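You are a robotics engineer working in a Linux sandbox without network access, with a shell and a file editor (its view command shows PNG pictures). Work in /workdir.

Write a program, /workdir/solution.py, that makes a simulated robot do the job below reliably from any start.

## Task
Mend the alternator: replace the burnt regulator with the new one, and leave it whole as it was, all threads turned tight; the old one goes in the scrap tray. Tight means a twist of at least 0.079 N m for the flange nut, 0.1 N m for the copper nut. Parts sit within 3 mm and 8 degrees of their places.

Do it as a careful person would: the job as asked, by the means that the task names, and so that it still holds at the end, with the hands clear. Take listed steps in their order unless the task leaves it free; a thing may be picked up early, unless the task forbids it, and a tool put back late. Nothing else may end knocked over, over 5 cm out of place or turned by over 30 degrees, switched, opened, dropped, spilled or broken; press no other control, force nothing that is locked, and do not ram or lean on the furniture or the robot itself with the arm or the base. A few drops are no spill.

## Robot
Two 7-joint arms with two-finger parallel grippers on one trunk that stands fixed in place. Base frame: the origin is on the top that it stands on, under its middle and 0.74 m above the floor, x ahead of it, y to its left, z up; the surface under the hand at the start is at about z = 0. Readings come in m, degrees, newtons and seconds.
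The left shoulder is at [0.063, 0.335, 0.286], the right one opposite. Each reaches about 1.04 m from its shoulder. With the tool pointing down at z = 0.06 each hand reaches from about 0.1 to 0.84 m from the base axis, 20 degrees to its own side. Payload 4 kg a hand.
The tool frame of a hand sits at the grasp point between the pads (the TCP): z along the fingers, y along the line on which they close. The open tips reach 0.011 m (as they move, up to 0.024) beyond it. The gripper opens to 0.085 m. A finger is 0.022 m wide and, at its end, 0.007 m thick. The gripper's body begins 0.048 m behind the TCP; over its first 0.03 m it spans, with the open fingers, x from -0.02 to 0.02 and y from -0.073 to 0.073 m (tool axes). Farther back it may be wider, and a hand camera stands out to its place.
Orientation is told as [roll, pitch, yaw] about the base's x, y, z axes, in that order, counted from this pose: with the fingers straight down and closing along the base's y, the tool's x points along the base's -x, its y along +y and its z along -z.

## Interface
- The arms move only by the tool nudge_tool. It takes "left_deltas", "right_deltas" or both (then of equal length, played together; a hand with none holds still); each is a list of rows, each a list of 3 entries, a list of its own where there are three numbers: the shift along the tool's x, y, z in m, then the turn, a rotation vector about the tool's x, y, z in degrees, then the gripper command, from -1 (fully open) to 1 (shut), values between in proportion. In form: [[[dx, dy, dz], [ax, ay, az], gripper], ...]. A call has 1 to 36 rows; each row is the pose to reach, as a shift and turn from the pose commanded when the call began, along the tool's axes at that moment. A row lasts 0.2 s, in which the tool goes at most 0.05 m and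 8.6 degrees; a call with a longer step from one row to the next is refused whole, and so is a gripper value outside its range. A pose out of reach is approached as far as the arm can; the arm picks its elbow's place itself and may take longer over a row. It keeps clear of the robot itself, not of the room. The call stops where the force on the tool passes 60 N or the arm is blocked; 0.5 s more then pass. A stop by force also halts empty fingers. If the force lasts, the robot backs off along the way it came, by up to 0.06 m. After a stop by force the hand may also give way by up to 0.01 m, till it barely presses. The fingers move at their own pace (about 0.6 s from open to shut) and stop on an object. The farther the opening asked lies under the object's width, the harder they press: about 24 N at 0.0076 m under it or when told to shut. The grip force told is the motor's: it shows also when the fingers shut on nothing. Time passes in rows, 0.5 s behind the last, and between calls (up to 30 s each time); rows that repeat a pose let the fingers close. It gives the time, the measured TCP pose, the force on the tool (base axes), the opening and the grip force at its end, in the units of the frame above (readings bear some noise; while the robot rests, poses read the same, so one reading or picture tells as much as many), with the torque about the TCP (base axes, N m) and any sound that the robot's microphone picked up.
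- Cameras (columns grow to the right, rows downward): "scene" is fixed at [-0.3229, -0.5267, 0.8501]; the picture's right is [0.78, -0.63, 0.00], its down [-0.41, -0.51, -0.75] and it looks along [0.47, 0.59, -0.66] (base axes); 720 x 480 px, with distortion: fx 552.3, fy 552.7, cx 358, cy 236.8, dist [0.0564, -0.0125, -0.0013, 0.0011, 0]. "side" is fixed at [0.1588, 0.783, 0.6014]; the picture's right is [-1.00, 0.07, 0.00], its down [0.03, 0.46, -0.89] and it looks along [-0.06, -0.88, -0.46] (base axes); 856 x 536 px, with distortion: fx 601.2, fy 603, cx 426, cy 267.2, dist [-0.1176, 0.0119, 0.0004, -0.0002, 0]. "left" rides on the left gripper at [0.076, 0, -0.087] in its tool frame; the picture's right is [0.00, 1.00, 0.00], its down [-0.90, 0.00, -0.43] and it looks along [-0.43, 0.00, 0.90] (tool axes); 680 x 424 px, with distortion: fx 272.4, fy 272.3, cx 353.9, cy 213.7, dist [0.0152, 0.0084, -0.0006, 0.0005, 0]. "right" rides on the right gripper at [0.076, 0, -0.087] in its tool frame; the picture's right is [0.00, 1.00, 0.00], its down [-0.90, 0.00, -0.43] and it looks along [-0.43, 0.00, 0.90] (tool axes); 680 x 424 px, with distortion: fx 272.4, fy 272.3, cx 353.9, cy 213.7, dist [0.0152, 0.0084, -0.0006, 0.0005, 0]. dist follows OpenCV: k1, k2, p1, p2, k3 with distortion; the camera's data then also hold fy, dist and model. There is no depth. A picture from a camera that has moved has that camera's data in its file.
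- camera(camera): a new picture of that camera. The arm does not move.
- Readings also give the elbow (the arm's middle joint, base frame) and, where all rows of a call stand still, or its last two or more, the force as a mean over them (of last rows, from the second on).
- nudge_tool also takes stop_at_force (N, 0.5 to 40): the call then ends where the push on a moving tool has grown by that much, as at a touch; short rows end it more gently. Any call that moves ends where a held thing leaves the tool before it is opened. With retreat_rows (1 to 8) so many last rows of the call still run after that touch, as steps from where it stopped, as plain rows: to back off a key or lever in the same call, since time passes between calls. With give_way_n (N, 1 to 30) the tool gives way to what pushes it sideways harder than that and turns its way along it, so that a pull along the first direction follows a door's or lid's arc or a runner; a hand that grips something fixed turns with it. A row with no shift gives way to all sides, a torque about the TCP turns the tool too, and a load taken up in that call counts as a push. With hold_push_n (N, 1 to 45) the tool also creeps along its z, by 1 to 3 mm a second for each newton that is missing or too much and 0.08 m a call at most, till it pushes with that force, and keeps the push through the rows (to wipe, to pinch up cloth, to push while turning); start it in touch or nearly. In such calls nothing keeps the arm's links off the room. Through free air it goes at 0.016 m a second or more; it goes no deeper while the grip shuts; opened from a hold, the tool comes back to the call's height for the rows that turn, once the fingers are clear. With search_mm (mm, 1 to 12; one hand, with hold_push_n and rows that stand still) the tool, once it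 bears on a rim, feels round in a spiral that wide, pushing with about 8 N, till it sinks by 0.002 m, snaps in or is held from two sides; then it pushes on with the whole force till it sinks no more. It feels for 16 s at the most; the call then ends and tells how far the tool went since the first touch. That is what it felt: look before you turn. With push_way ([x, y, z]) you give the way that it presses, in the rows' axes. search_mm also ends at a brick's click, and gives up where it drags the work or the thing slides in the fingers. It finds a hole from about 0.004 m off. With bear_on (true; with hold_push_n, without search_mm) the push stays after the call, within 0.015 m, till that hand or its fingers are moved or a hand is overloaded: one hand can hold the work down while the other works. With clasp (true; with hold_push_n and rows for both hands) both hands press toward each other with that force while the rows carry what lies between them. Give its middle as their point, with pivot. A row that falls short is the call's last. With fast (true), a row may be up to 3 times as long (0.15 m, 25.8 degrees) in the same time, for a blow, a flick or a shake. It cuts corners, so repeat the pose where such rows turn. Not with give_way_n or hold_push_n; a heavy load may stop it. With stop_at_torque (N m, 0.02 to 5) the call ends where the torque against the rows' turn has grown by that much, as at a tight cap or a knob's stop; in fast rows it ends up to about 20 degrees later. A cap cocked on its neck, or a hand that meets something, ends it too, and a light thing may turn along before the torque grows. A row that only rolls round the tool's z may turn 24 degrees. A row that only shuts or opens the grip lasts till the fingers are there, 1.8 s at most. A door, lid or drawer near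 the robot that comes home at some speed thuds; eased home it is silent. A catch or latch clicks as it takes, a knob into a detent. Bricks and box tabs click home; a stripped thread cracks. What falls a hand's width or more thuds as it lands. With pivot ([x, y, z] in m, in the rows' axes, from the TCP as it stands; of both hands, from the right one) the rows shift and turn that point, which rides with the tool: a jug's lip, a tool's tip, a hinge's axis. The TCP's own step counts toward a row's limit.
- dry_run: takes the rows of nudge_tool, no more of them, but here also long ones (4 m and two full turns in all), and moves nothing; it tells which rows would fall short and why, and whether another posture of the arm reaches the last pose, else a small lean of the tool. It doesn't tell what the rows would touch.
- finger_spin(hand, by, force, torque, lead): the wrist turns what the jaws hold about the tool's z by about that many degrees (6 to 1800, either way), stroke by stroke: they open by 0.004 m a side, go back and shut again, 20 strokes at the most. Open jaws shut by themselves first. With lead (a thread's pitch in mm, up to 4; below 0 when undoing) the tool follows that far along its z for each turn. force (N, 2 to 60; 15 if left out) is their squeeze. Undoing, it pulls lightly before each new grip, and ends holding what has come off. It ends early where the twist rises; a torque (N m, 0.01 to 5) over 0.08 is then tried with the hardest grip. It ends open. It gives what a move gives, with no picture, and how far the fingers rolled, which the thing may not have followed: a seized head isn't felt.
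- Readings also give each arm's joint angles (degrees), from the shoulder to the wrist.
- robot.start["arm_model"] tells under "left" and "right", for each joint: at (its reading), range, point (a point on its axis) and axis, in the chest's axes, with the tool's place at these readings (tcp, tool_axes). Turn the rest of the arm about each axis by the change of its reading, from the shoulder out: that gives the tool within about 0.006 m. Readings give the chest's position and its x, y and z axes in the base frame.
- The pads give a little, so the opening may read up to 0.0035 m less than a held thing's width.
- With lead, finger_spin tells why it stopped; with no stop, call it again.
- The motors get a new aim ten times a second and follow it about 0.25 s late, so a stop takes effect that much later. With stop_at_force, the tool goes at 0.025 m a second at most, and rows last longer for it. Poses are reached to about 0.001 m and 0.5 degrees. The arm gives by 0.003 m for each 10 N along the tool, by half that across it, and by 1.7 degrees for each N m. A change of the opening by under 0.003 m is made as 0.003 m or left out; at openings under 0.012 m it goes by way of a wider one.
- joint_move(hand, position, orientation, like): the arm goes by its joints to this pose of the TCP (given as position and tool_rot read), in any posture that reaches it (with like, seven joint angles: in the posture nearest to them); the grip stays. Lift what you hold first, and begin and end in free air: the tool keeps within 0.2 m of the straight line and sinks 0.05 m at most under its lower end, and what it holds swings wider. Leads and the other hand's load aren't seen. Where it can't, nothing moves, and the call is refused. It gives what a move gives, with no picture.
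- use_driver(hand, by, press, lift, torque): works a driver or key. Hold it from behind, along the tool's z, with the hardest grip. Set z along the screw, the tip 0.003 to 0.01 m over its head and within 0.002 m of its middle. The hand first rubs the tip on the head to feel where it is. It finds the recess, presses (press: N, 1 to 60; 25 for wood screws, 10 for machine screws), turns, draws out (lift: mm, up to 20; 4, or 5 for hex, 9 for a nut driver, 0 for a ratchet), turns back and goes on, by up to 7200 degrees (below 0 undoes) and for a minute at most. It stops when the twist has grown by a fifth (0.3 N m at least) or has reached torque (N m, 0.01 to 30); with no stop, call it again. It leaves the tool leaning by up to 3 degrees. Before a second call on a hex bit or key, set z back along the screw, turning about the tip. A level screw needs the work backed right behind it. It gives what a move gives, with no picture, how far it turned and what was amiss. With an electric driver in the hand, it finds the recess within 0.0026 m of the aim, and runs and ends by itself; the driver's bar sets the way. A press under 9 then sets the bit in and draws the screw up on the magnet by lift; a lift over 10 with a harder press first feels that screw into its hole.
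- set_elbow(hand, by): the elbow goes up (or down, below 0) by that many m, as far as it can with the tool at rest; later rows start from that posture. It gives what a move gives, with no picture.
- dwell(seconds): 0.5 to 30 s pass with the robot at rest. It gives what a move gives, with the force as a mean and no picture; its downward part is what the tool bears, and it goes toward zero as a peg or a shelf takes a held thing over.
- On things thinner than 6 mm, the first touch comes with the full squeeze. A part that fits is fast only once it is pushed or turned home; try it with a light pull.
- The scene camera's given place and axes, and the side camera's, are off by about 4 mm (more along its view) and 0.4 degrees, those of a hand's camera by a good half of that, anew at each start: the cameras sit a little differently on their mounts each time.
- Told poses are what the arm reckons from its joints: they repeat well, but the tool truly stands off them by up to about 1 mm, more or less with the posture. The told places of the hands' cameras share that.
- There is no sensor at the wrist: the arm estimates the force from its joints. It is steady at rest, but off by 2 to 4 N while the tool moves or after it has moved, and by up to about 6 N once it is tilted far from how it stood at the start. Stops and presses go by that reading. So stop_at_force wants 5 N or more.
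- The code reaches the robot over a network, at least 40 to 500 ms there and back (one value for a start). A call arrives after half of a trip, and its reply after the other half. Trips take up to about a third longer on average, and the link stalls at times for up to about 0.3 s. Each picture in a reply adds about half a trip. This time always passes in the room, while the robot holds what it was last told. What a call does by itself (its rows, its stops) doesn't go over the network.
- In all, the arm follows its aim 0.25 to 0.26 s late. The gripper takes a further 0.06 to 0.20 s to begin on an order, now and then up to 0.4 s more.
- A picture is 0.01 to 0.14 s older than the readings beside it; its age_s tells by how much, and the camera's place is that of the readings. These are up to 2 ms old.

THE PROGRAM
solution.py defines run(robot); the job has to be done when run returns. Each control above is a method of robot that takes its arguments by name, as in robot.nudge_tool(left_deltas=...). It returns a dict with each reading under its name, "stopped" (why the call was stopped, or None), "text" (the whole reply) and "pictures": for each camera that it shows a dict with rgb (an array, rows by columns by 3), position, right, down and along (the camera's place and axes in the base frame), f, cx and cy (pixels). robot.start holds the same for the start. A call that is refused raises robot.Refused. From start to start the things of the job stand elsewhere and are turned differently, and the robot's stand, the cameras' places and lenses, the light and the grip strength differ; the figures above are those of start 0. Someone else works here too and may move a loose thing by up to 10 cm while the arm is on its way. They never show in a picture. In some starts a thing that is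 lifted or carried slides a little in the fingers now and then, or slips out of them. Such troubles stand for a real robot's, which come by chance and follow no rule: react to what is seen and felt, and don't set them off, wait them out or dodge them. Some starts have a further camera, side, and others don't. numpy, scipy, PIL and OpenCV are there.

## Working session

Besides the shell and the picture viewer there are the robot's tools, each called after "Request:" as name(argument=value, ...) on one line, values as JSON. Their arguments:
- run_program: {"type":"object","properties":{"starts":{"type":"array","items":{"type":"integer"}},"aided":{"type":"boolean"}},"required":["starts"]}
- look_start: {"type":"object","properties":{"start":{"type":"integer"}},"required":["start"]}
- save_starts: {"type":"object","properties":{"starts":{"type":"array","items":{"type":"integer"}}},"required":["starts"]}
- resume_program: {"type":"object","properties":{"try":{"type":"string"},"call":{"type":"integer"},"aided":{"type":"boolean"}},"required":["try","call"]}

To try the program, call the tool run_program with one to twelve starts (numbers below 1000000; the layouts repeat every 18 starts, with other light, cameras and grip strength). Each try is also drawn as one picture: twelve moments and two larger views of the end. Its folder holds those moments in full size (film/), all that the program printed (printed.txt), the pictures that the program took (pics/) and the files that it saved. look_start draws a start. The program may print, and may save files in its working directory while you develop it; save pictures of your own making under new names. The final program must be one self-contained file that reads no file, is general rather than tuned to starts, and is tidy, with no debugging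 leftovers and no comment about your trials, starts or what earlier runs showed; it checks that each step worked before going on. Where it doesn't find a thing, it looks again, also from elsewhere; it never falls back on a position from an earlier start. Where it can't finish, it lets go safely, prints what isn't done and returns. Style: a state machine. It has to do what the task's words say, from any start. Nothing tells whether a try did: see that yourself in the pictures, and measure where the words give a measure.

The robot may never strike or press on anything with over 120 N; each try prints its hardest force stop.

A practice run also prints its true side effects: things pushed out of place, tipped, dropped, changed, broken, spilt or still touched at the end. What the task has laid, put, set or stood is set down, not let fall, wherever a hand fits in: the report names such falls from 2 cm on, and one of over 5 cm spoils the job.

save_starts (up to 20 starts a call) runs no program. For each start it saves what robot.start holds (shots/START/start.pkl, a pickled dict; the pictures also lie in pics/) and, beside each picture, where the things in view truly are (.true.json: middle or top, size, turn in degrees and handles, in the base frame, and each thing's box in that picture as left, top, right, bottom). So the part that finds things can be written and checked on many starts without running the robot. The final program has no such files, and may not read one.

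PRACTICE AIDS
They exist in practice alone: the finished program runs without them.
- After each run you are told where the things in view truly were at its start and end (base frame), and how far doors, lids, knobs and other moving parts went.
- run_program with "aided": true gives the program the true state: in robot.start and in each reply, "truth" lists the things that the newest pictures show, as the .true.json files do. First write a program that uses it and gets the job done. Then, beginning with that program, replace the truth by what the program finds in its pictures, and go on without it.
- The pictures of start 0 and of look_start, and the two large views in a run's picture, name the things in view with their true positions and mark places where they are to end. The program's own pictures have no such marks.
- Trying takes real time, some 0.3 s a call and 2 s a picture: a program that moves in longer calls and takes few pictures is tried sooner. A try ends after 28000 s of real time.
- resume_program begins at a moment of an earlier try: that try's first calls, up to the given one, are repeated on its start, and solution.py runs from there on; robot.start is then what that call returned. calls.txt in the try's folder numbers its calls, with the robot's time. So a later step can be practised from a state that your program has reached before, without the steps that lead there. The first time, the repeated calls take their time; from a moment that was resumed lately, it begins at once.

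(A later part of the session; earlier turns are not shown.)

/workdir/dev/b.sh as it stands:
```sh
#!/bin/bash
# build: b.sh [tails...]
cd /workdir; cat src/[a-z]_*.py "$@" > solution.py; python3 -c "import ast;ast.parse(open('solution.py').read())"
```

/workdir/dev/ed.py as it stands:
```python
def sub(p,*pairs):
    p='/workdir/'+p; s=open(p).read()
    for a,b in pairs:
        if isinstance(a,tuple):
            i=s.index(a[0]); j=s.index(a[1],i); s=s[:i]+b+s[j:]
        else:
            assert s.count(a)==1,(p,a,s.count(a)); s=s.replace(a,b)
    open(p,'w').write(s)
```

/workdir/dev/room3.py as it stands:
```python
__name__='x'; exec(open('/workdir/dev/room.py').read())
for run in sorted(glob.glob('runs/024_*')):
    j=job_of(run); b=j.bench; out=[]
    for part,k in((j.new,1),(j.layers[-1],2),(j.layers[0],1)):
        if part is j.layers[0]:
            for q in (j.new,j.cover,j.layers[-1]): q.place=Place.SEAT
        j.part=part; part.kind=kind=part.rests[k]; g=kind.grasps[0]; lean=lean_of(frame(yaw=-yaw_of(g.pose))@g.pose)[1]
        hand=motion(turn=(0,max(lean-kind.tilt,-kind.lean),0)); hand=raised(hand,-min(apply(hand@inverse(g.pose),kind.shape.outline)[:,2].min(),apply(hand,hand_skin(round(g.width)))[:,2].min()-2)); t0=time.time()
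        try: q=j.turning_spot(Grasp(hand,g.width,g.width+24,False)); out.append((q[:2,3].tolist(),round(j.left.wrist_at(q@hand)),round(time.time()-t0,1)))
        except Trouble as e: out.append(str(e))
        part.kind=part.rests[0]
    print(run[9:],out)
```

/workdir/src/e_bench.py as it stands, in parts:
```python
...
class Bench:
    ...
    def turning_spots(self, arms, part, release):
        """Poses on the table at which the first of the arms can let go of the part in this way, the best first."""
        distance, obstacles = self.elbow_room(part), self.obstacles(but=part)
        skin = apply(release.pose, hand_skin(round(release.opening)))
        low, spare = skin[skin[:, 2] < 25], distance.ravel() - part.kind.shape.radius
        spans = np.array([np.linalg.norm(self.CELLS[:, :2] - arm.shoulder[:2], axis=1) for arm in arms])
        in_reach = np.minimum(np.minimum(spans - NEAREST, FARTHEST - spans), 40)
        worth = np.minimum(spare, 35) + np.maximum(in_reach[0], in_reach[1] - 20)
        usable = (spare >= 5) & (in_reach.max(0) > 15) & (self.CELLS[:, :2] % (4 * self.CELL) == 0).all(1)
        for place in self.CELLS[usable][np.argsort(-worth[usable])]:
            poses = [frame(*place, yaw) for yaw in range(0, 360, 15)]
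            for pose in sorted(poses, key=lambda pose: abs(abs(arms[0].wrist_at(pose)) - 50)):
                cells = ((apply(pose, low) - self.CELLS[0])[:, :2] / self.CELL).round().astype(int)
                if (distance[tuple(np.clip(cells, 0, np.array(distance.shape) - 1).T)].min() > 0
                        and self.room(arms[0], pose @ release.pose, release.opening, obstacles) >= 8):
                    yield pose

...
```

```bash
cd /workdir; python3 - <<'EOF'
import sys; sys.path.insert(0,'dev')
from ed import sub
sub('src/e_bench.py',
("""        worth = np.minimum(spare, 35) + np.maximum(in_reach[0], in_reach[1] - 20)
""","""        worth = (np.minimum(spare, 55) + np.maximum(in_reach[0], in_reach[1] - 20)
                 - 0.05 * np.linalg.norm(self.CELLS - self.alternator[:3, 3], axis=1))
"""))
EOF
python3 dev/room3.py | head -4; dev/b.sh dev/log.py dev/tip.py
```

```text
start10 [([336.0, 432.0], -50, 0.1), ([336.0, 432.0], -50, 0.1), ([336.0, 432.0], -50, 0.1)]
start15 [([336.0, -272.0], 50, 0.1), ([288.0, -272.0], -66, 0.1), ([432.0, -48.0], 90, 0.1)]
start81 [([208.0, 272.0], -69, 0.1), ([192.0, 256.0], -76, 0.1), ([192.0, -304.0], -87, 0.1)]
start82 [([336.0, 448.0], -53, 0.1), ([336.0, 432.0], -50, 0.1), ([336.0, 432.0], -50, 0.1)]
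```

Request:
run_program(starts=[23,32,6,12,17,4], aided=true)

```text
start 23: the program ran to its end; ended at 156 s after 57 calls; force stops 0; side effects: al battery nut is still touched; picture: runs/026_start23/film.png
truly, at the start (base frame, m): new regulator middle [0.068, -0.133, 0.012], turned -111.0 degrees; alternator cover middle [0.2, 0.02, 0.153], turned -90.0 degrees; insulating bush middle [0.235, 0.05, 0.167], turned -90.0 degrees; flange nut middle [0.174, 0.06, 0.165], turned -90.0 degrees; flange nut middle [0.174, -0.02, 0.165], turned -90.0 degrees; copper nut middle [0.235, 0.05, 0.177], turned -90.0 degrees; burnt regulator middle [0.167, 0.02, 0.146], turned -90.0 degrees; scrap top [0.22, -0.194, 0.004], turned -73.0 degrees; alternator leaflet middle [0.47, 0.062, 0.133], turned -99.0 degrees; bearing cap middle [0.435, -0.31, 0.01], turned -92.0 degrees; scrap tray middle [0.22, -0.194, 0.015], turned -73.0 degrees
truly, at the end (base frame, m): new regulator middle [0.068, -0.133, 0.012], turned -111.0 degrees; slip ring guard middle [0.198, 0.02, 0.146], turned -90.0 degrees; alternator cover middle [0.2, 0.02, 0.153], turned -90.0 degrees; insulating bush middle [0.235, 0.05, 0.167], turned -90.0 degrees; flange nut middle [0.174, 0.06, 0.165], turned -90.0 degrees; flange nut middle [0.174, -0.02, 0.165], turned -90.0 degrees; copper nut middle [0.235, 0.05, 0.197], turned 150.0 degrees; burnt regulator middle [0.167, 0.02, 0.146], turned -90.0 degrees; scrap top [0.22, -0.194, 0.004], turned -73.0 degrees; alternator leaflet middle [0.47, 0.062, 0.133], turned -99.0 degrees; scrap tray middle [0.22, -0.194, 0.015], turned -73.0 degrees; clear lid middle [0.24, -0.545, 0.032], turned -90.0 degrees; grey relay middle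 [0.105, -0.55, 0.026], turned -90.0 degrees; black relay middle [0.105, -0.61, 0.026], turned -90.0 degrees
CRASH ^^
    return umr_minimum(a, axis, None, out, keepdims, initial, where)
ValueError: zero-size array to reduction operation minimum which has no identity

end PUT_ASIDE copper nut 155

start 32: the program ran to its end; ended at 155 s after 58 calls; force stops 0; side effects: al battery nut is still touched; picture: runs/026_start32/film.png
truly, at the start (base frame, m): new regulator middle [0.101, -0.202, 0.012], turned -121.0 degrees; alternator cover middle [0.15, 0.12, 0.153], turned -90.0 degrees; insulating bush middle [0.185, 0.15, 0.167], turned -90.0 degrees; flange nut middle [0.124, 0.16, 0.165], turned -90.0 degrees; flange nut middle [0.124, 0.08, 0.165], turned -90.0 degrees; copper nut middle [0.185, 0.15, 0.177], turned -90.0 degrees; burnt regulator middle [0.117, 0.12, 0.146], turned -90.0 degrees; scrap top [0.189, -0.06, 0.004], turned -4.0 degrees; alternator leaflet middle [0.46, 0.119, 0.133], turned -85.0 degrees; bearing cap middle [0.385, -0.21, 0.01], turned -92.0 degrees
truly, at the end (base frame, m): new regulator middle [0.101, -0.202, 0.012], turned -121.0 degrees; slip ring guard middle [0.148, 0.12, 0.146], turned -90.0 degrees; alternator cover middle [0.15, 0.12, 0.153], turned -90.0 degrees; insulating bush middle [0.185, 0.15, 0.167], turned -90.0 degrees; flange nut middle [0.124, 0.16, 0.165], turned -90.0 degrees; flange nut middle [0.124, 0.08, 0.165], turned -90.0 degrees; copper nut middle [0.185, 0.151, 0.197], turned 150.0 degrees; burnt regulator middle [0.117, 0.12, 0.146], turned -90.0 degrees; scrap top [0.189, -0.06, 0.004], turned -4.0 degrees; scrap tray middle [0.189, -0.06, 0.015], turned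 -4.0 degrees; alternator leaflet middle [0.46, 0.119, 0.133], turned -85.0 degrees; fuse board leaflet middle [0.424, -0.7, 0.133], turned -90.0 degrees; clear lid middle [0.19, -0.445, 0.032], turned -90.0 degrees
CRASH ^^
    return umr_minimum(a, axis, None, out, keepdims, initial, where)
ValueError: zero-size array to reduction operation minimum which has no identity

end PUT_ASIDE copper nut 155

start 6: the program ran to its end; ended at 162 s after 56 calls; force stops 0; side effects: al battery nut is still touched; picture: runs/026_start6/film.png
truly, at the start (base frame, m): new regulator middle [0.085, -0.112, 0.012], turned -59.0 degrees; alternator cover middle [0.2, 0.02, 0.153], turned -90.0 degrees; insulating bush middle [0.235, 0.05, 0.167], turned -90.0 degrees; flange nut middle [0.174, 0.06, 0.165], turned -90.0 degrees; flange nut middle [0.174, -0.02, 0.165], turned -90.0 degrees; copper nut middle [0.235, 0.05, 0.177], turned -90.0 degrees; burnt regulator middle [0.167, 0.02, 0.146], turned -90.0 degrees; scrap top [0.23, -0.198, 0.004], turned -89.0 degrees; alternator leaflet middle [0.452, 0.077, 0.133], turned -99.0 degrees; scrap tray middle [0.23, -0.198, 0.015], turned -89.0 degrees
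truly, at the end (base frame, m): new regulator middle [0.085, -0.112, 0.012], turned -59.0 degrees; slip ring guard middle [0.198, 0.02, 0.146], turned -90.0 degrees; alternator cover middle [0.2, 0.02, 0.153], turned -90.0 degrees; insulating bush middle [0.235, 0.05, 0.167], turned -90.0 degrees; flange nut middle [0.174, 0.06, 0.165], turned -90.0 degrees; flange nut middle [0.174, -0.02, 0.165], turned -90.0 degrees; copper nut middle [0.235, 0.05, 0.197], turned 150.0 degrees; burnt regulator middle [0.167, 0.02, 0.146], turned -90.0 degrees; scrap top [0.23, -0.198, 0.004], turned -89.0 degrees; alternator leaflet middle [0.452, 0.077, 0.133], turned -99.0 degrees; scrap tray middle [0.23, -0.198, 0.015], turned -89.0 degrees; clear lid middle [0.24, -0.545, 0.032], turned -90.0 degrees; grey relay middle [0.105, -0.55, 0.026], turned -90.0 degrees; black relay middle [0.105, -0.61, 0.026], turned -90.0 degrees
CRASH ^^
    return umr_minimum(a, axis, None, out, keepdims, initial, where)
ValueError: zero-size array to reduction operation minimum which has no identity

end PUT_ASIDE copper nut 161

start 12: the program ran to its end; ended at 155 s after 57 calls; force stops 0; side effects: al battery nut is still touched; picture: runs/026_start12/film.png
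truly, at the start (base frame, m): new regulator middle [0.044, -0.183, 0.012], turned 3.0 degrees; alternator cover middle [0.2, 0.02, 0.153], turned -90.0 degrees; insulating bush middle [0.235, 0.05, 0.167], turned -90.0 degrees; flange nut middle [0.174, 0.06, 0.165], turned -90.0 degrees; flange nut middle [0.174, -0.02, 0.165], turned -90.0 degrees; copper nut middle [0.235, 0.05, 0.177], turned -90.0 degrees; burnt regulator middle [0.167, 0.02, 0.146], turned -90.0 degrees; scrap top [0.193, -0.18, 0.004], turned -93.0 degrees; alternator leaflet middle [0.418, -0.02, 0.133], turned -92.0 degrees
truly, at the end (base frame, m): new regulator middle [0.044, -0.183, 0.012], turned 3.0 degrees; slip ring guard middle [0.198, 0.02, 0.146], turned -90.0 degrees; alternator cover middle [0.2, 0.02, 0.153], turned -90.0 degrees; insulating bush middle [0.235, 0.05, 0.167], turned -90.0 degrees; flange nut middle [0.174, 0.06, 0.165], turned -90.0 degrees; flange nut middle [0.174, -0.02, 0.165], turned -90.0 degrees; copper nut middle [0.235, 0.05, 0.197], turned 150.0 degrees; burnt regulator middle [0.167, 0.02, 0.146], turned -90.0 degrees; scrap top [0.193, -0.18, 0.004], turned -93.0 degrees; alternator leaflet middle [0.418, -0.02, 0.133], turned -92.0 degrees; scrap tray middle [0.193, -0.18, 0.015], turned -93.0 degrees; clear lid middle [0.24, -0.545, 0.032], turned -90.0 degrees; grey relay middle [0.105, -0.55, 0.026], turned -90.0 degrees; black relay middle [0.105, -0.61, 0.026], turned -90.0 degrees
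CRASH ^^
    return umr_minimum(a, axis, None, out, keepdims, initial, where)
ValueError: zero-size array to reduction operation minimum which has no identity

end PUT_ASIDE copper nut 154

start 17: the program ran to its end; ended at 169 s after 57 calls; force stops 0; side effects: al battery nut is still touched; picture: runs/026_start17/film.png
truly, at the start (base frame, m): new regulator middle [0.051, -0.12, 0.012], turned -113.0 degrees; alternator cover middle [0.2, 0.02, 0.153], turned -90.0 degrees; insulating bush middle [0.235, 0.05, 0.167], turned -90.0 degrees; flange nut middle [0.174, 0.06, 0.165], turned -90.0 degrees; flange nut middle [0.174, -0.02, 0.165], turned -90.0 degrees; copper nut middle [0.235, 0.05, 0.177], turned -90.0 degrees; burnt regulator middle [0.167, 0.02, 0.146], turned -90.0 degrees; scrap top [0.196, -0.183, 0.004], turned -173.0 degrees; alternator leaflet middle [0.45, -0.021, 0.133], turned -74.0 degrees
truly, at the end (base frame, m): new regulator middle [0.051, -0.12, 0.012], turned -113.0 degrees; slip ring guard middle [0.198, 0.02, 0.146], turned -90.0 degrees; alternator cover middle [0.2, 0.02, 0.153], turned -90.0 degrees; insulating bush middle [0.235, 0.05, 0.167], turned -90.0 degrees; flange nut middle [0.174, 0.06, 0.165], turned -90.0 degrees; flange nut middle [0.174, -0.02, 0.165], turned -90.0 degrees; copper nut middle [0.235, 0.05, 0.198], turned 150.0 degrees; burnt regulator middle [0.167, 0.02, 0.146], turned -90.0 degrees; scrap top [0.196, -0.183, 0.004], turned -173.0 degrees; alternator leaflet middle [0.45, -0.021, 0.133], turned -74.0 degrees; scrap tray middle [0.196, -0.183, 0.015], turned -173.0 degrees; clear lid middle [0.24, -0.545, 0.032], turned -90.0 degrees; grey relay middle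 [0.105, -0.55, 0.026], turned -90.0 degrees; black relay middle [0.105, -0.61, 0.026], turned -90.0 degrees
CRASH ^^
    return umr_minimum(a, axis, None, out, keepdims, initial, where)
ValueError: zero-size array to reduction operation minimum which has no identity

end PUT_ASIDE copper nut 168

start 4: the program ran to its end; ended at 189 s after 58 calls; force stops 0; side effects: al battery nut is still touched; picture: runs/026_start4/film.png
truly, at the start (base frame, m): new regulator middle [0.053, -0.154, 0.012], turned 113.0 degrees; slip ring guard middle [0.198, 0.12, 0.146], turned -90.0 degrees; alternator cover middle [0.2, 0.12, 0.153], turned -90.0 degrees; insulating bush middle [0.235, 0.15, 0.167], turned -90.0 degrees; flange nut middle [0.174, 0.16, 0.165], turned -90.0 degrees; flange nut middle [0.174, 0.08, 0.165], turned -90.0 degrees; copper nut middle [0.235, 0.15, 0.177], turned -90.0 degrees; burnt regulator middle [0.167, 0.12, 0.146], turned -90.0 degrees; scrap top [0.186, -0.1, 0.004], turned -90.0 degrees; alternator leaflet middle [0.435, 0.202, 0.133], turned -91.0 degrees
truly, at the end (base frame, m): new regulator middle [0.053, -0.154, 0.012], turned 113.0 degrees; slip ring guard middle [0.198, 0.12, 0.146], turned -90.0 degrees; alternator cover middle [0.2, 0.12, 0.153], turned -90.0 degrees; insulating bush middle [0.235, 0.15, 0.167], turned -90.0 degrees; flange nut middle [0.174, 0.16, 0.165], turned -90.0 degrees; flange nut middle [0.174, 0.08, 0.165], turned -90.0 degrees; copper nut middle [0.235, 0.15, 0.197], turned 150.0 degrees; burnt regulator middle [0.167, 0.12, 0.146], turned -90.0 degrees; scrap top [0.186, -0.1, 0.004], turned -90.0 degrees; alternator leaflet middle [0.435, 0.202, 0.133],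 turned -91.0 degrees; scrap tray middle [0.186, -0.1, 0.015], turned -90.0 degrees; clear lid middle [0.24, -0.445, 0.032], turned -90.0 degrees; fuse board leaflet middle [0.474, -0.7, 0.133], turned -90.0 degrees; black relay middle [0.105, -0.51, 0.026], turned -90.0 degrees; grey relay middle [0.105, -0.45, 0.026], turned -90.0 degrees
CRASH ^^
    return umr_minimum(a, axis, None, out, keepdims, initial, where)
ValueError: zero-size array to reduction operation minimum which has no identity

end PUT_ASIDE copper nut 188
```

```bash
cd /workdir && ls && wc -l src/*.py dev/*.py | tail -60 && cat dev/b.sh && cat src/a_geometry.py
```

```text
bak
dev
pics
runs
shots
solution.py
src
start0
tmp
    30 dev/aid.py
    33 dev/ba1.py
    11 dev/d1.py
     9 dev/d2.py
    12 dev/d3.py
    16 dev/d4.py
    10 dev/d5.py
    37 dev/drop.py
    23 dev/e1.py
    19 dev/e10.py
    13 dev/e11.py
    19 dev/e2.py
    21 dev/e3.py
    27 dev/e4.py
    20 dev/e5.py
    25 dev/e6.py
    27 dev/e7.py
    32 dev/e8.py
    47 dev/e9.py
     8 dev/ed.py
    90 dev/edge0.py
    16 dev/felt.py
     8 dev/fits.py
    15 dev/g1.py
    15 dev/g2.py
    28 dev/g3.py
    54 dev/h.py
    22 dev/lay.py
   133 dev/lib0.py
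    67 dev/lib1.py
    82 dev/log.py
    15 dev/m1.py
    30 dev/mc.py
    27 dev/mont.py
    31 dev/room.py
    25 dev/room2.py
    12 dev/room3.py
     9 dev/s1.py
    15 dev/s2.py
    15 dev/slides.py
    15 dev/t1.py
    19 dev/t2.py
    42 dev/t3.py
    12 dev/t4.py
    26 dev/tip.py
     3 dev/v1.py
    45 dev/v10.py
    20 dev/v11.py
    21 dev/v12.py
    10 dev/v2.py
     8 dev/v3.py
    12 dev/v4.py
    21 dev/v5.py
    12 dev/v6.py
     6 dev/v7.py
    31 dev/v8.py
     7 dev/v9.py
    33 dev/vis0.py
    10 dev/w1.py
  3228 total
#!/bin/bash
# build: b.sh [tails...]
cd /workdir; cat src/[a-z]_*.py "$@" > solution.py; python3 -c "import ast;ast.parse(open('solution.py').read())"
"""Mend the alternator: take it apart, swap the regulator and build it up again.

Lengths are millimetres and angles degrees; poses are 4 x 4 matrices in the base frame.
A hand's frame has its origin at the TCP, z up along the fingers and x toward its camera.
A part's frame has its origin in the part's underside.
"""
import collections
import copy
import enum
import itertools
import math
from dataclasses import dataclass, field, replace
from functools import cache, cached_property

import cv2
import numpy as np
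from scipy.ndimage import binary_dilation, gaussian_filter
from scipy.optimize import least_squares
from scipy.spatial import ConvexHull
from scipy.spatial.transform import Rotation


class Trouble(Exception):
    """A step has not worked."""


# ---------------------------------------------------------------------------- geometry

def wrap(angle):
    return (angle + 180) % 360 - 180


def motion(shift=(0, 0, 0), turn=(0, 0, 0)):
    pose = np.eye(4)
    pose[:3, :3] = Rotation.from_rotvec(turn, degrees=True).as_matrix()
    pose[:3, 3] = shift
    return pose


def frame(x=0, y=0, z=0, yaw=0):
    return motion((x, y, z), (0, 0, yaw))


def inverse(pose):
    return np.linalg.inv(pose)


def apply(pose, points):
    return np.asarray(points) @ pose[:3, :3].T + pose[:3, 3]


def turn_of(pose):
    return Rotation.from_matrix(pose[:3, :3]).as_rotvec(degrees=True)


def yaw_of(pose):
    return math.degrees(math.atan2(pose[1, 0] - pose[0, 1], pose[0, 0] + pose[1, 1]))


def lean_of(pose):
    return turn_of(pose @ frame(yaw=-yaw_of(pose)))


def angle_of(pose):
    return float(np.linalg.norm(turn_of(pose)))


def raised(pose, by):
    return frame(z=by) @ pose


def at_height(pose, z):
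    return raised(pose, z - pose[2, 3])


def apart(one, other):
    """The level distance between two poses."""
    return math.dist(one[:2, 3], other[:2, 3])


def circle(x, y, radius, count, start=0, end=360):
    angles = np.radians(np.linspace(start, end, count, endpoint=end - start < 360))
    return np.c_[x + radius * np.cos(angles), y + radius * np.sin(angles)]


def level(outline, z):
    return np.c_[outline, np.full(len(outline), float(z))]


def lattice(*axes):
    return np.stack(np.meshgrid(*axes, indexing="ij"), -1).reshape(-1, len(axes))


def rectangle(xs, ys):
    return lattice(xs, ys)[[0, 1, 3, 2, 0]]


def between(start, end, spacing):
    count = max(1, int(np.linalg.norm(np.subtract(end, start)) / spacing))
    return np.linspace(start, end, 2 * count + 1)[1::2]


class Solid:
    """A convex body, spanned by its corners."""

    def __init__(self, corners):
        self.corners = np.asarray(corners, float)
        self.hull = ConvexHull(self.corners)
        planes = np.unique(self.hull.equations.round(4) + 0.0, axis=0).astype(np.float32)
        self.normals, self.offsets = planes[:, :3], planes[:, 3]

    def moved(self, pose):
        return Solid(apply(pose, self.corners))

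    def gap(self, points):
        """How far the points at least lie outside."""
        return (points @ self.normals.T + self.offsets).max(-1)

    def blocks(self, eye, points, swell=0.0):
        """Whether the body, swollen by so much, stands between the eye and each point."""
        height = (self.normals @ eye + self.offsets - swell).astype(np.float32)
        climb = (points - eye).astype(np.float32) @ self.normals.T
        crossing = -height / np.where(climb == 0, 1e-9, climb)
        enter = np.where(climb < 0, crossing, 0).max(-1)
        leave = np.where(climb >= 0, crossing, 1).min(-1)
        return np.maximum(enter, 0) < np.minimum(leave, 1)

    def skin(self, spacing):
        pairs = {tuple(sorted(pair)) for face in self.hull.simplices
                 for pair in itertools.combinations(face, 2)}
        lines = [between(self.corners[a], self.corners[b], spacing) for a, b in pairs]
        return np.vstack([self.corners, *lines])


def box(xs, ys, zs):
    return Solid(lattice(xs, ys, zs))


def column(outline, bottom, top):
    return Solid(np.vstack([level(outline, bottom), level(outline, top)]))


class Shape:
    """How a thing looks: the solids that hide things, and the edges that show."""

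    def __init__(self, spacing=1.5):
        self.spacing, self.pose = spacing, np.eye(4)
        self.solids, self.barrels, self.points, self.tangents = [], [], [], []

    def line(self, *corners):
        for start, end in zip(corners, corners[1:]):
            points, way = between(start, end, self.spacing), np.subtract(end, start)
            self.points.extend(points)
            self.tangents.extend([way / np.linalg.norm(way)] * len(points))
        return self

    def ring(self, x, y, radius, z):
        count = max(16, int(2 * math.pi * radius / self.spacing))
        self.points.extend(level(circle(x, y, radius, count), z))
        self.tangents.extend(level(circle(0, 0, 1, count, 90, 450), 0))
        return self

    def cylinder(self, x, y, radius, bottom, top):
        self.solids.append(column(circle(x, y, radius, 20), bottom, top))
        self.barrels.append((x, y, radius, bottom, top))
        return self.ring(x, y, radius, bottom).ring(x, y, radius, top)

    def prism(self, outline, bottom, top):
        self.solids.append(column(outline, bottom, top))
        for corner in outline:
            self.line((*corner, bottom), (*corner, top))
        closed = [*outline, outline[0]]
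        return self.line(*level(closed, bottom)).line(*level(closed, top))

    def block(self, xs, ys, zs):
        return self.prism(rectangle(xs, ys)[:4], *zs)

    def moved(self, pose):
        shape = copy.copy(self)
        shape.pose = pose @ self.pose
        return shape

    @property
    def outline(self):
        return apply(self.pose, self.points)

    @property
    def radius(self):
        return np.linalg.norm(self.outline[:, :2], axis=1).max()

    def edges(self, eye):
        """Points on the edges that are seen from the eye, and the edges' ways there."""
        eye, up = apply(inverse(self.pose), eye), self.pose[2, :3]
        sides = Shape(self.spacing)
        for x, y, radius, bottom, top in self.barrels:
            toward = math.degrees(math.atan2(eye[1] - y, eye[0] - x))
            aside = math.degrees(math.acos(min(1, radius / math.dist(eye[:2], (x, y)))))
            for spot in circle(x, y, radius, 2, toward - aside, toward + aside):
                sides.line((*spot, bottom), (*spot, top))
        points = np.array(self.points + sides.points)
        shown = np.ones(len(points), bool)
        for solid in self.solids:
            shown &= ~solid.blocks(eye, points + 0.3 * up, swell=-0.1)
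        tangents = np.array(self.tangents + sides.tangents)
        return apply(self.pose, points[shown]), tangents[shown] @ self.pose[:3, :3].T
```

```bash
cd /workdir && cat src/b_things.py
```

```text
# ---------------------------------------------------------------------------- the things

STUDS = ((-26.4, 39.9), (-26.4, -39.9))
TERMINAL = (34.6, 30.0)
COVER_SEAT, COVER_TOP, HUB_TOP = 129.0, 161.0, 134.0
COVER_SLOTS = (10, -10, -30, -50, -70, -90, -150, -170, 170, 150, 95, 75)
COVER_LABEL = (21.2, 46.2)
TRAY_FLOOR, TRAY_RIM = 4.0, 30.0
LEAFLET_FRONT, LEAFLET_HEIGHT, LEAFLET_SLOPE = -96.5, 265.0, 0.6


def cover_shape(z=0.0):
    shape = Shape(2.5).cylinder(0, 0, 64.3, z, z + 32).cylinder(0, 0, 13.6, z + 32, z + 48)
    for yaw, side in itertools.product(COVER_SLOTS, (-1, 1)):
        shape.line(*apply(frame(yaw=yaw), [(25, 1.9 * side, z + 32), (53, 3.2 * side, z + 32)]))
    return shape


def nut_shape(flange, flats, bore, x=0.0, y=0.0, z=0.0, shape=None):
    shape = (shape or Shape(1.0)).ring(x, y, flange / 2, z + 0.6)
    shape.solids.append(column(circle(x, y, flats / 2, 12), z, z + 8.8))
    return shape.ring(x, y, flats / 2 - 0.1, z + 8.8).ring(x, y, bore / 2 + 0.15, z + 8.8)


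def lying_nut_shape(flange, flats, bore, on_flat):
    shape = Shape(1.0).cylinder(0, 0, flange / 2, 0, 1.2)
    if on_flat:
        shape.prism(circle(0, 0, 0.565 * flats, 6, 30, 390), 1.2, 8.6)
    else:
        shape.cylinder(0, 0, 0.53 * flats, 1.2, 8.6)
    return shape.ring(0, 0, bore / 2 + 0.15, 0).ring(0, 0, bore / 2 + 0.15, 8.6)


def bush_shape():
    return Shape(1.0).cylinder(0, 0, 10.4, 0, 11.7).ring(0, 0, 4.4, 0).ring(0, 0, 4.4, 11.7)


def whole_shape():
    """The alternator's top with all parts on it."""
    shape = cover_shape(COVER_SEAT).cylinder(*TERMINAL, 10.4, COVER_TOP, COVER_TOP + 11.7)
    for stud in STUDS:
        nut_shape(14, 10, 6, *stud, COVER_TOP, shape)
    return nut_shape(17, 13, 8, *TERMINAL, COVER_TOP + 12, shape)


def regulator_shape():
    shape = (Shape().block((-17.6, 8.4), (-21.6, 21.6), (0, 16.3))
             .block((-29, -16), (-10.5, 10.5), (2, 13))
             .block((8.6, 16.5), (-7, 7), (2, 18))
             .block((-4.8, 4.8), (-34, 34), (0, 8.8)))
    for _, y in STUDS:
        shape.cylinder(0, y, 6.4, 0, 24).ring(0, y, 3.5, 0).ring(0, y, 3.5, 24)
    for y in np.arange(-3, 4) * 6.0:
        shape.line(*level(rectangle((-16, 6.5), (y - 0.8, y + 0.8)), 21.6))
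    return shape


def guard_shape():
    outer, inner = (circle(0, 0, radius, 11, -115, 115) for radius in (12.4, 8.1))
    lid = np.vstack([outer, [(-17.5, 6.2), (-17.5, -6.2)]])
    shape = Shape().line(*level([*lid, lid[0]], 23)).line(*level([*lid[-3:], lid[0]], 20))
    shape.line(*level([*outer, *inner[::-1], outer[0]], 0))
    for corner in (*outer[[0, -1]], *inner[[0, -1]]):
        shape.line((*corner, 0), (*corner, 20))
    shape.barrels.append((0, 0, 12.4, 0, 23))
    shape.solids += [column(lid, 20, 23), *(column([*outer[k:k + 2], *inner[k:k + 2]], 0, 23) for k in range(10))]
    return shape


def on_leaflet(spots):
    y, z = np.array(spots, float).T
    return np.c_[LEAFLET_FRONT + LEAFLET_SLOPE * z, y, z]


ALTERNATOR_SOLIDS = (box((-76, 76), (-101, 101), (0, 12)), box((-18, 18), (-94, 94), (0, 50)),
                     column(circle(0, 0, 67, 16), 0, 178),
                     column(circle(*TERMINAL, 11, 8), 0, 188))
TOP_SOLIDS = (*(column(circle(*stud, 7, 8), 0, 173) for stud in STUDS),
              column(circle(*TERMINAL, 11, 8), 0, 188), column(circle(0, 0, 14, 8), 0, 177))
BOLT_SOLIDS = tuple(column(circle(*spot, 8, 8), 0, 21) for spot in lattice((-60, 60), (-85, 85)))
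TRAY_WALLS = tuple([box((56 * side, 61 * side), (-81, 81), (0, TRAY_RIM)) for side in (-1, 1)]
                   + [box((-61, 61), (76 * side, 81 * side), (0, TRAY_RIM)) for side in (-1, 1)])
TRAY_SOLID = box((-61, 61), (-81, 81), (0, TRAY_RIM))
LEAFLET_SOLID = Solid([(x, y, z) for y in (-211, 211) for x, z in (
    (LEAFLET_FRONT, 0), (LEAFLET_FRONT + LEAFLET_SLOPE * LEAFLET_HEIGHT, LEAFLET_HEIGHT),
    (97, LEAFLET_HEIGHT), (97, 0))])
WALL_SOLID = box((0, 60), (-900, 900), (0, 1000))
POST_SOLIDS = (column(circle(0, 0, 50, 12), 0, 75), box((-112, 74), (-28, 28), (65, 105)),
               column(circle(-73, 0, 37, 8), 70, 125),
               Solid(np.vstack([level(circle(4, 0, 25, 8), 100),
                                level(circle(-186, 0, 25, 8), 800)])))


def finger_reach(opening):
    """How far the fingertips stand beyond the TCP."""
    return 24 - 57 + math.sqrt(57 ** 2 - (opening / 2 - 5) ** 2)


def finger_solids(opening):
    tip, solids = -finger_reach(opening), [box((-20, 20), (-22, 22), (48, 90))]
    for side in (-1, 1):
        inner = opening / 2 * side
        solids += [box((-11, 11), (inner, inner + 7.5 * side), (tip, tip + 38)),
                   box((-11, 11), (inner + 5 * side, inner + 15 * side), (tip + 17, tip + 45)),
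                   Solid(np.vstack([
                       lattice((-19, 19), (inner + 4 * side, inner + 30 * side), (tip + 38,)),
                       lattice((-19, 19), (10 * side, 73 * side), (74, 88))]))]
    return solids


WRIST_SOLIDS = (column(circle(0, 0, 43, 10), 88, 330), box((57, 103), (-22, 22), (77, 120)),
                box((30, 93), (-48, 48), (136, 168)), box((-58, -35), (-21, 21), (84, 126)))


# ---------------------------------------------------------------------------- colours

def ramp(values, low, high):
    return np.clip((values - low) / (high - low), 0, 1)


def dark(r, g, b):
    return 1 - ramp(np.maximum(np.maximum(r, g), b), 0.4, 0.55)


def red(r, g, b):
    return ramp((r - np.maximum(g, b)) / (r + 0.1), 0.12, 0.3) * ramp((b - g) / (r + 0.1), -0.2, -0.1)


def yellow(r, g, b):
    return ramp((g - b) / (r + 0.1), 0.2, 0.35)


def blue(r, g, b):
    return ramp((b - np.maximum(r, g)) / (b + 0.1), 0.08, 0.2)


def teal(r, g, b):
    return ramp((np.minimum(g, b) - r) / (g + 0.1), 0.2, 0.35)


@dataclass
class Pattern:
    """Spots of a thing that have a colour, and spots about it that have not."""
    colour: object
    inside: np.ndarray
    outside: np.ndarray
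    blur: float
    step: float
    yaws: tuple = (0,)


COVER_PATTERN = Pattern(
    dark, level(np.vstack([circle(0, 0, 18, 6), circle(0, 0, 40, 10), circle(0, 0, 58, 20)]), COVER_TOP),
    level(circle(0, 0, 74, 24), COVER_TOP), 3, 4)
LEAFLET_PATTERN = Pattern(
    red, on_leaflet([(163, 180), (140, 170), (112, 175), (18, 173), (-12, 169), (18, 97), (-12, 93),
                     (152, 96), (124, 91), (24, 32), (2, 23), (-22, 28), (-94, 64), (-94, 22),
                     (-172, 64), (-172, 22)]),
    on_leaflet([(190, 185), (70, 178), (-55, 175), (70, 100), (-55, 100), (190, 100), (70, 28),
                (-62, 35), (-133, 42), (-200, 42), (140, 148), (2, 146), (-133, 90), (140, 65)]),
    3, 10, tuple(range(-60, 61, 4)))
WALL_PATTERN = Pattern(
    teal, level(lattice((4, 12, 30), range(-380, -200, 20)), 0),
    level(lattice((-4, -12, -30), range(-380, -200, 20)), 0), 1, 10)
TRAY_PATTERN = Pattern(
    yellow, level(lattice((-48, -24, 0, 24, 48), (-68, -34, 0, 34, 68)), 20),
    level(np.vstack([lattice((-70, 70), range(-70, 71, 28)), lattice(range(-50, 51, 25), (-90, 90))]), 20),
    3, 10, tuple(range(-90, 90, 6)))
REGULATOR_PATTERN = Pattern(
    blue, np.vstack([level(lattice((-15, -4, 7), (-19, -9, 0, 9, 19)), 14),
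                     level(lattice((-26, -21), (-7, 0, 7)), 12), [(12, 0, 16)],
                     level(lattice((-2, 2), (-31, -26, 26, 31)), 8)]),
    level([(-35, 0), (22, 0), *lattice((-25, 15), (-17, 17)), *lattice((-14, 12), (-30, 30)),
           (0, -50), (0, 50)], 8),
    1, 6, tuple(range(-180, 180, 10)))
```

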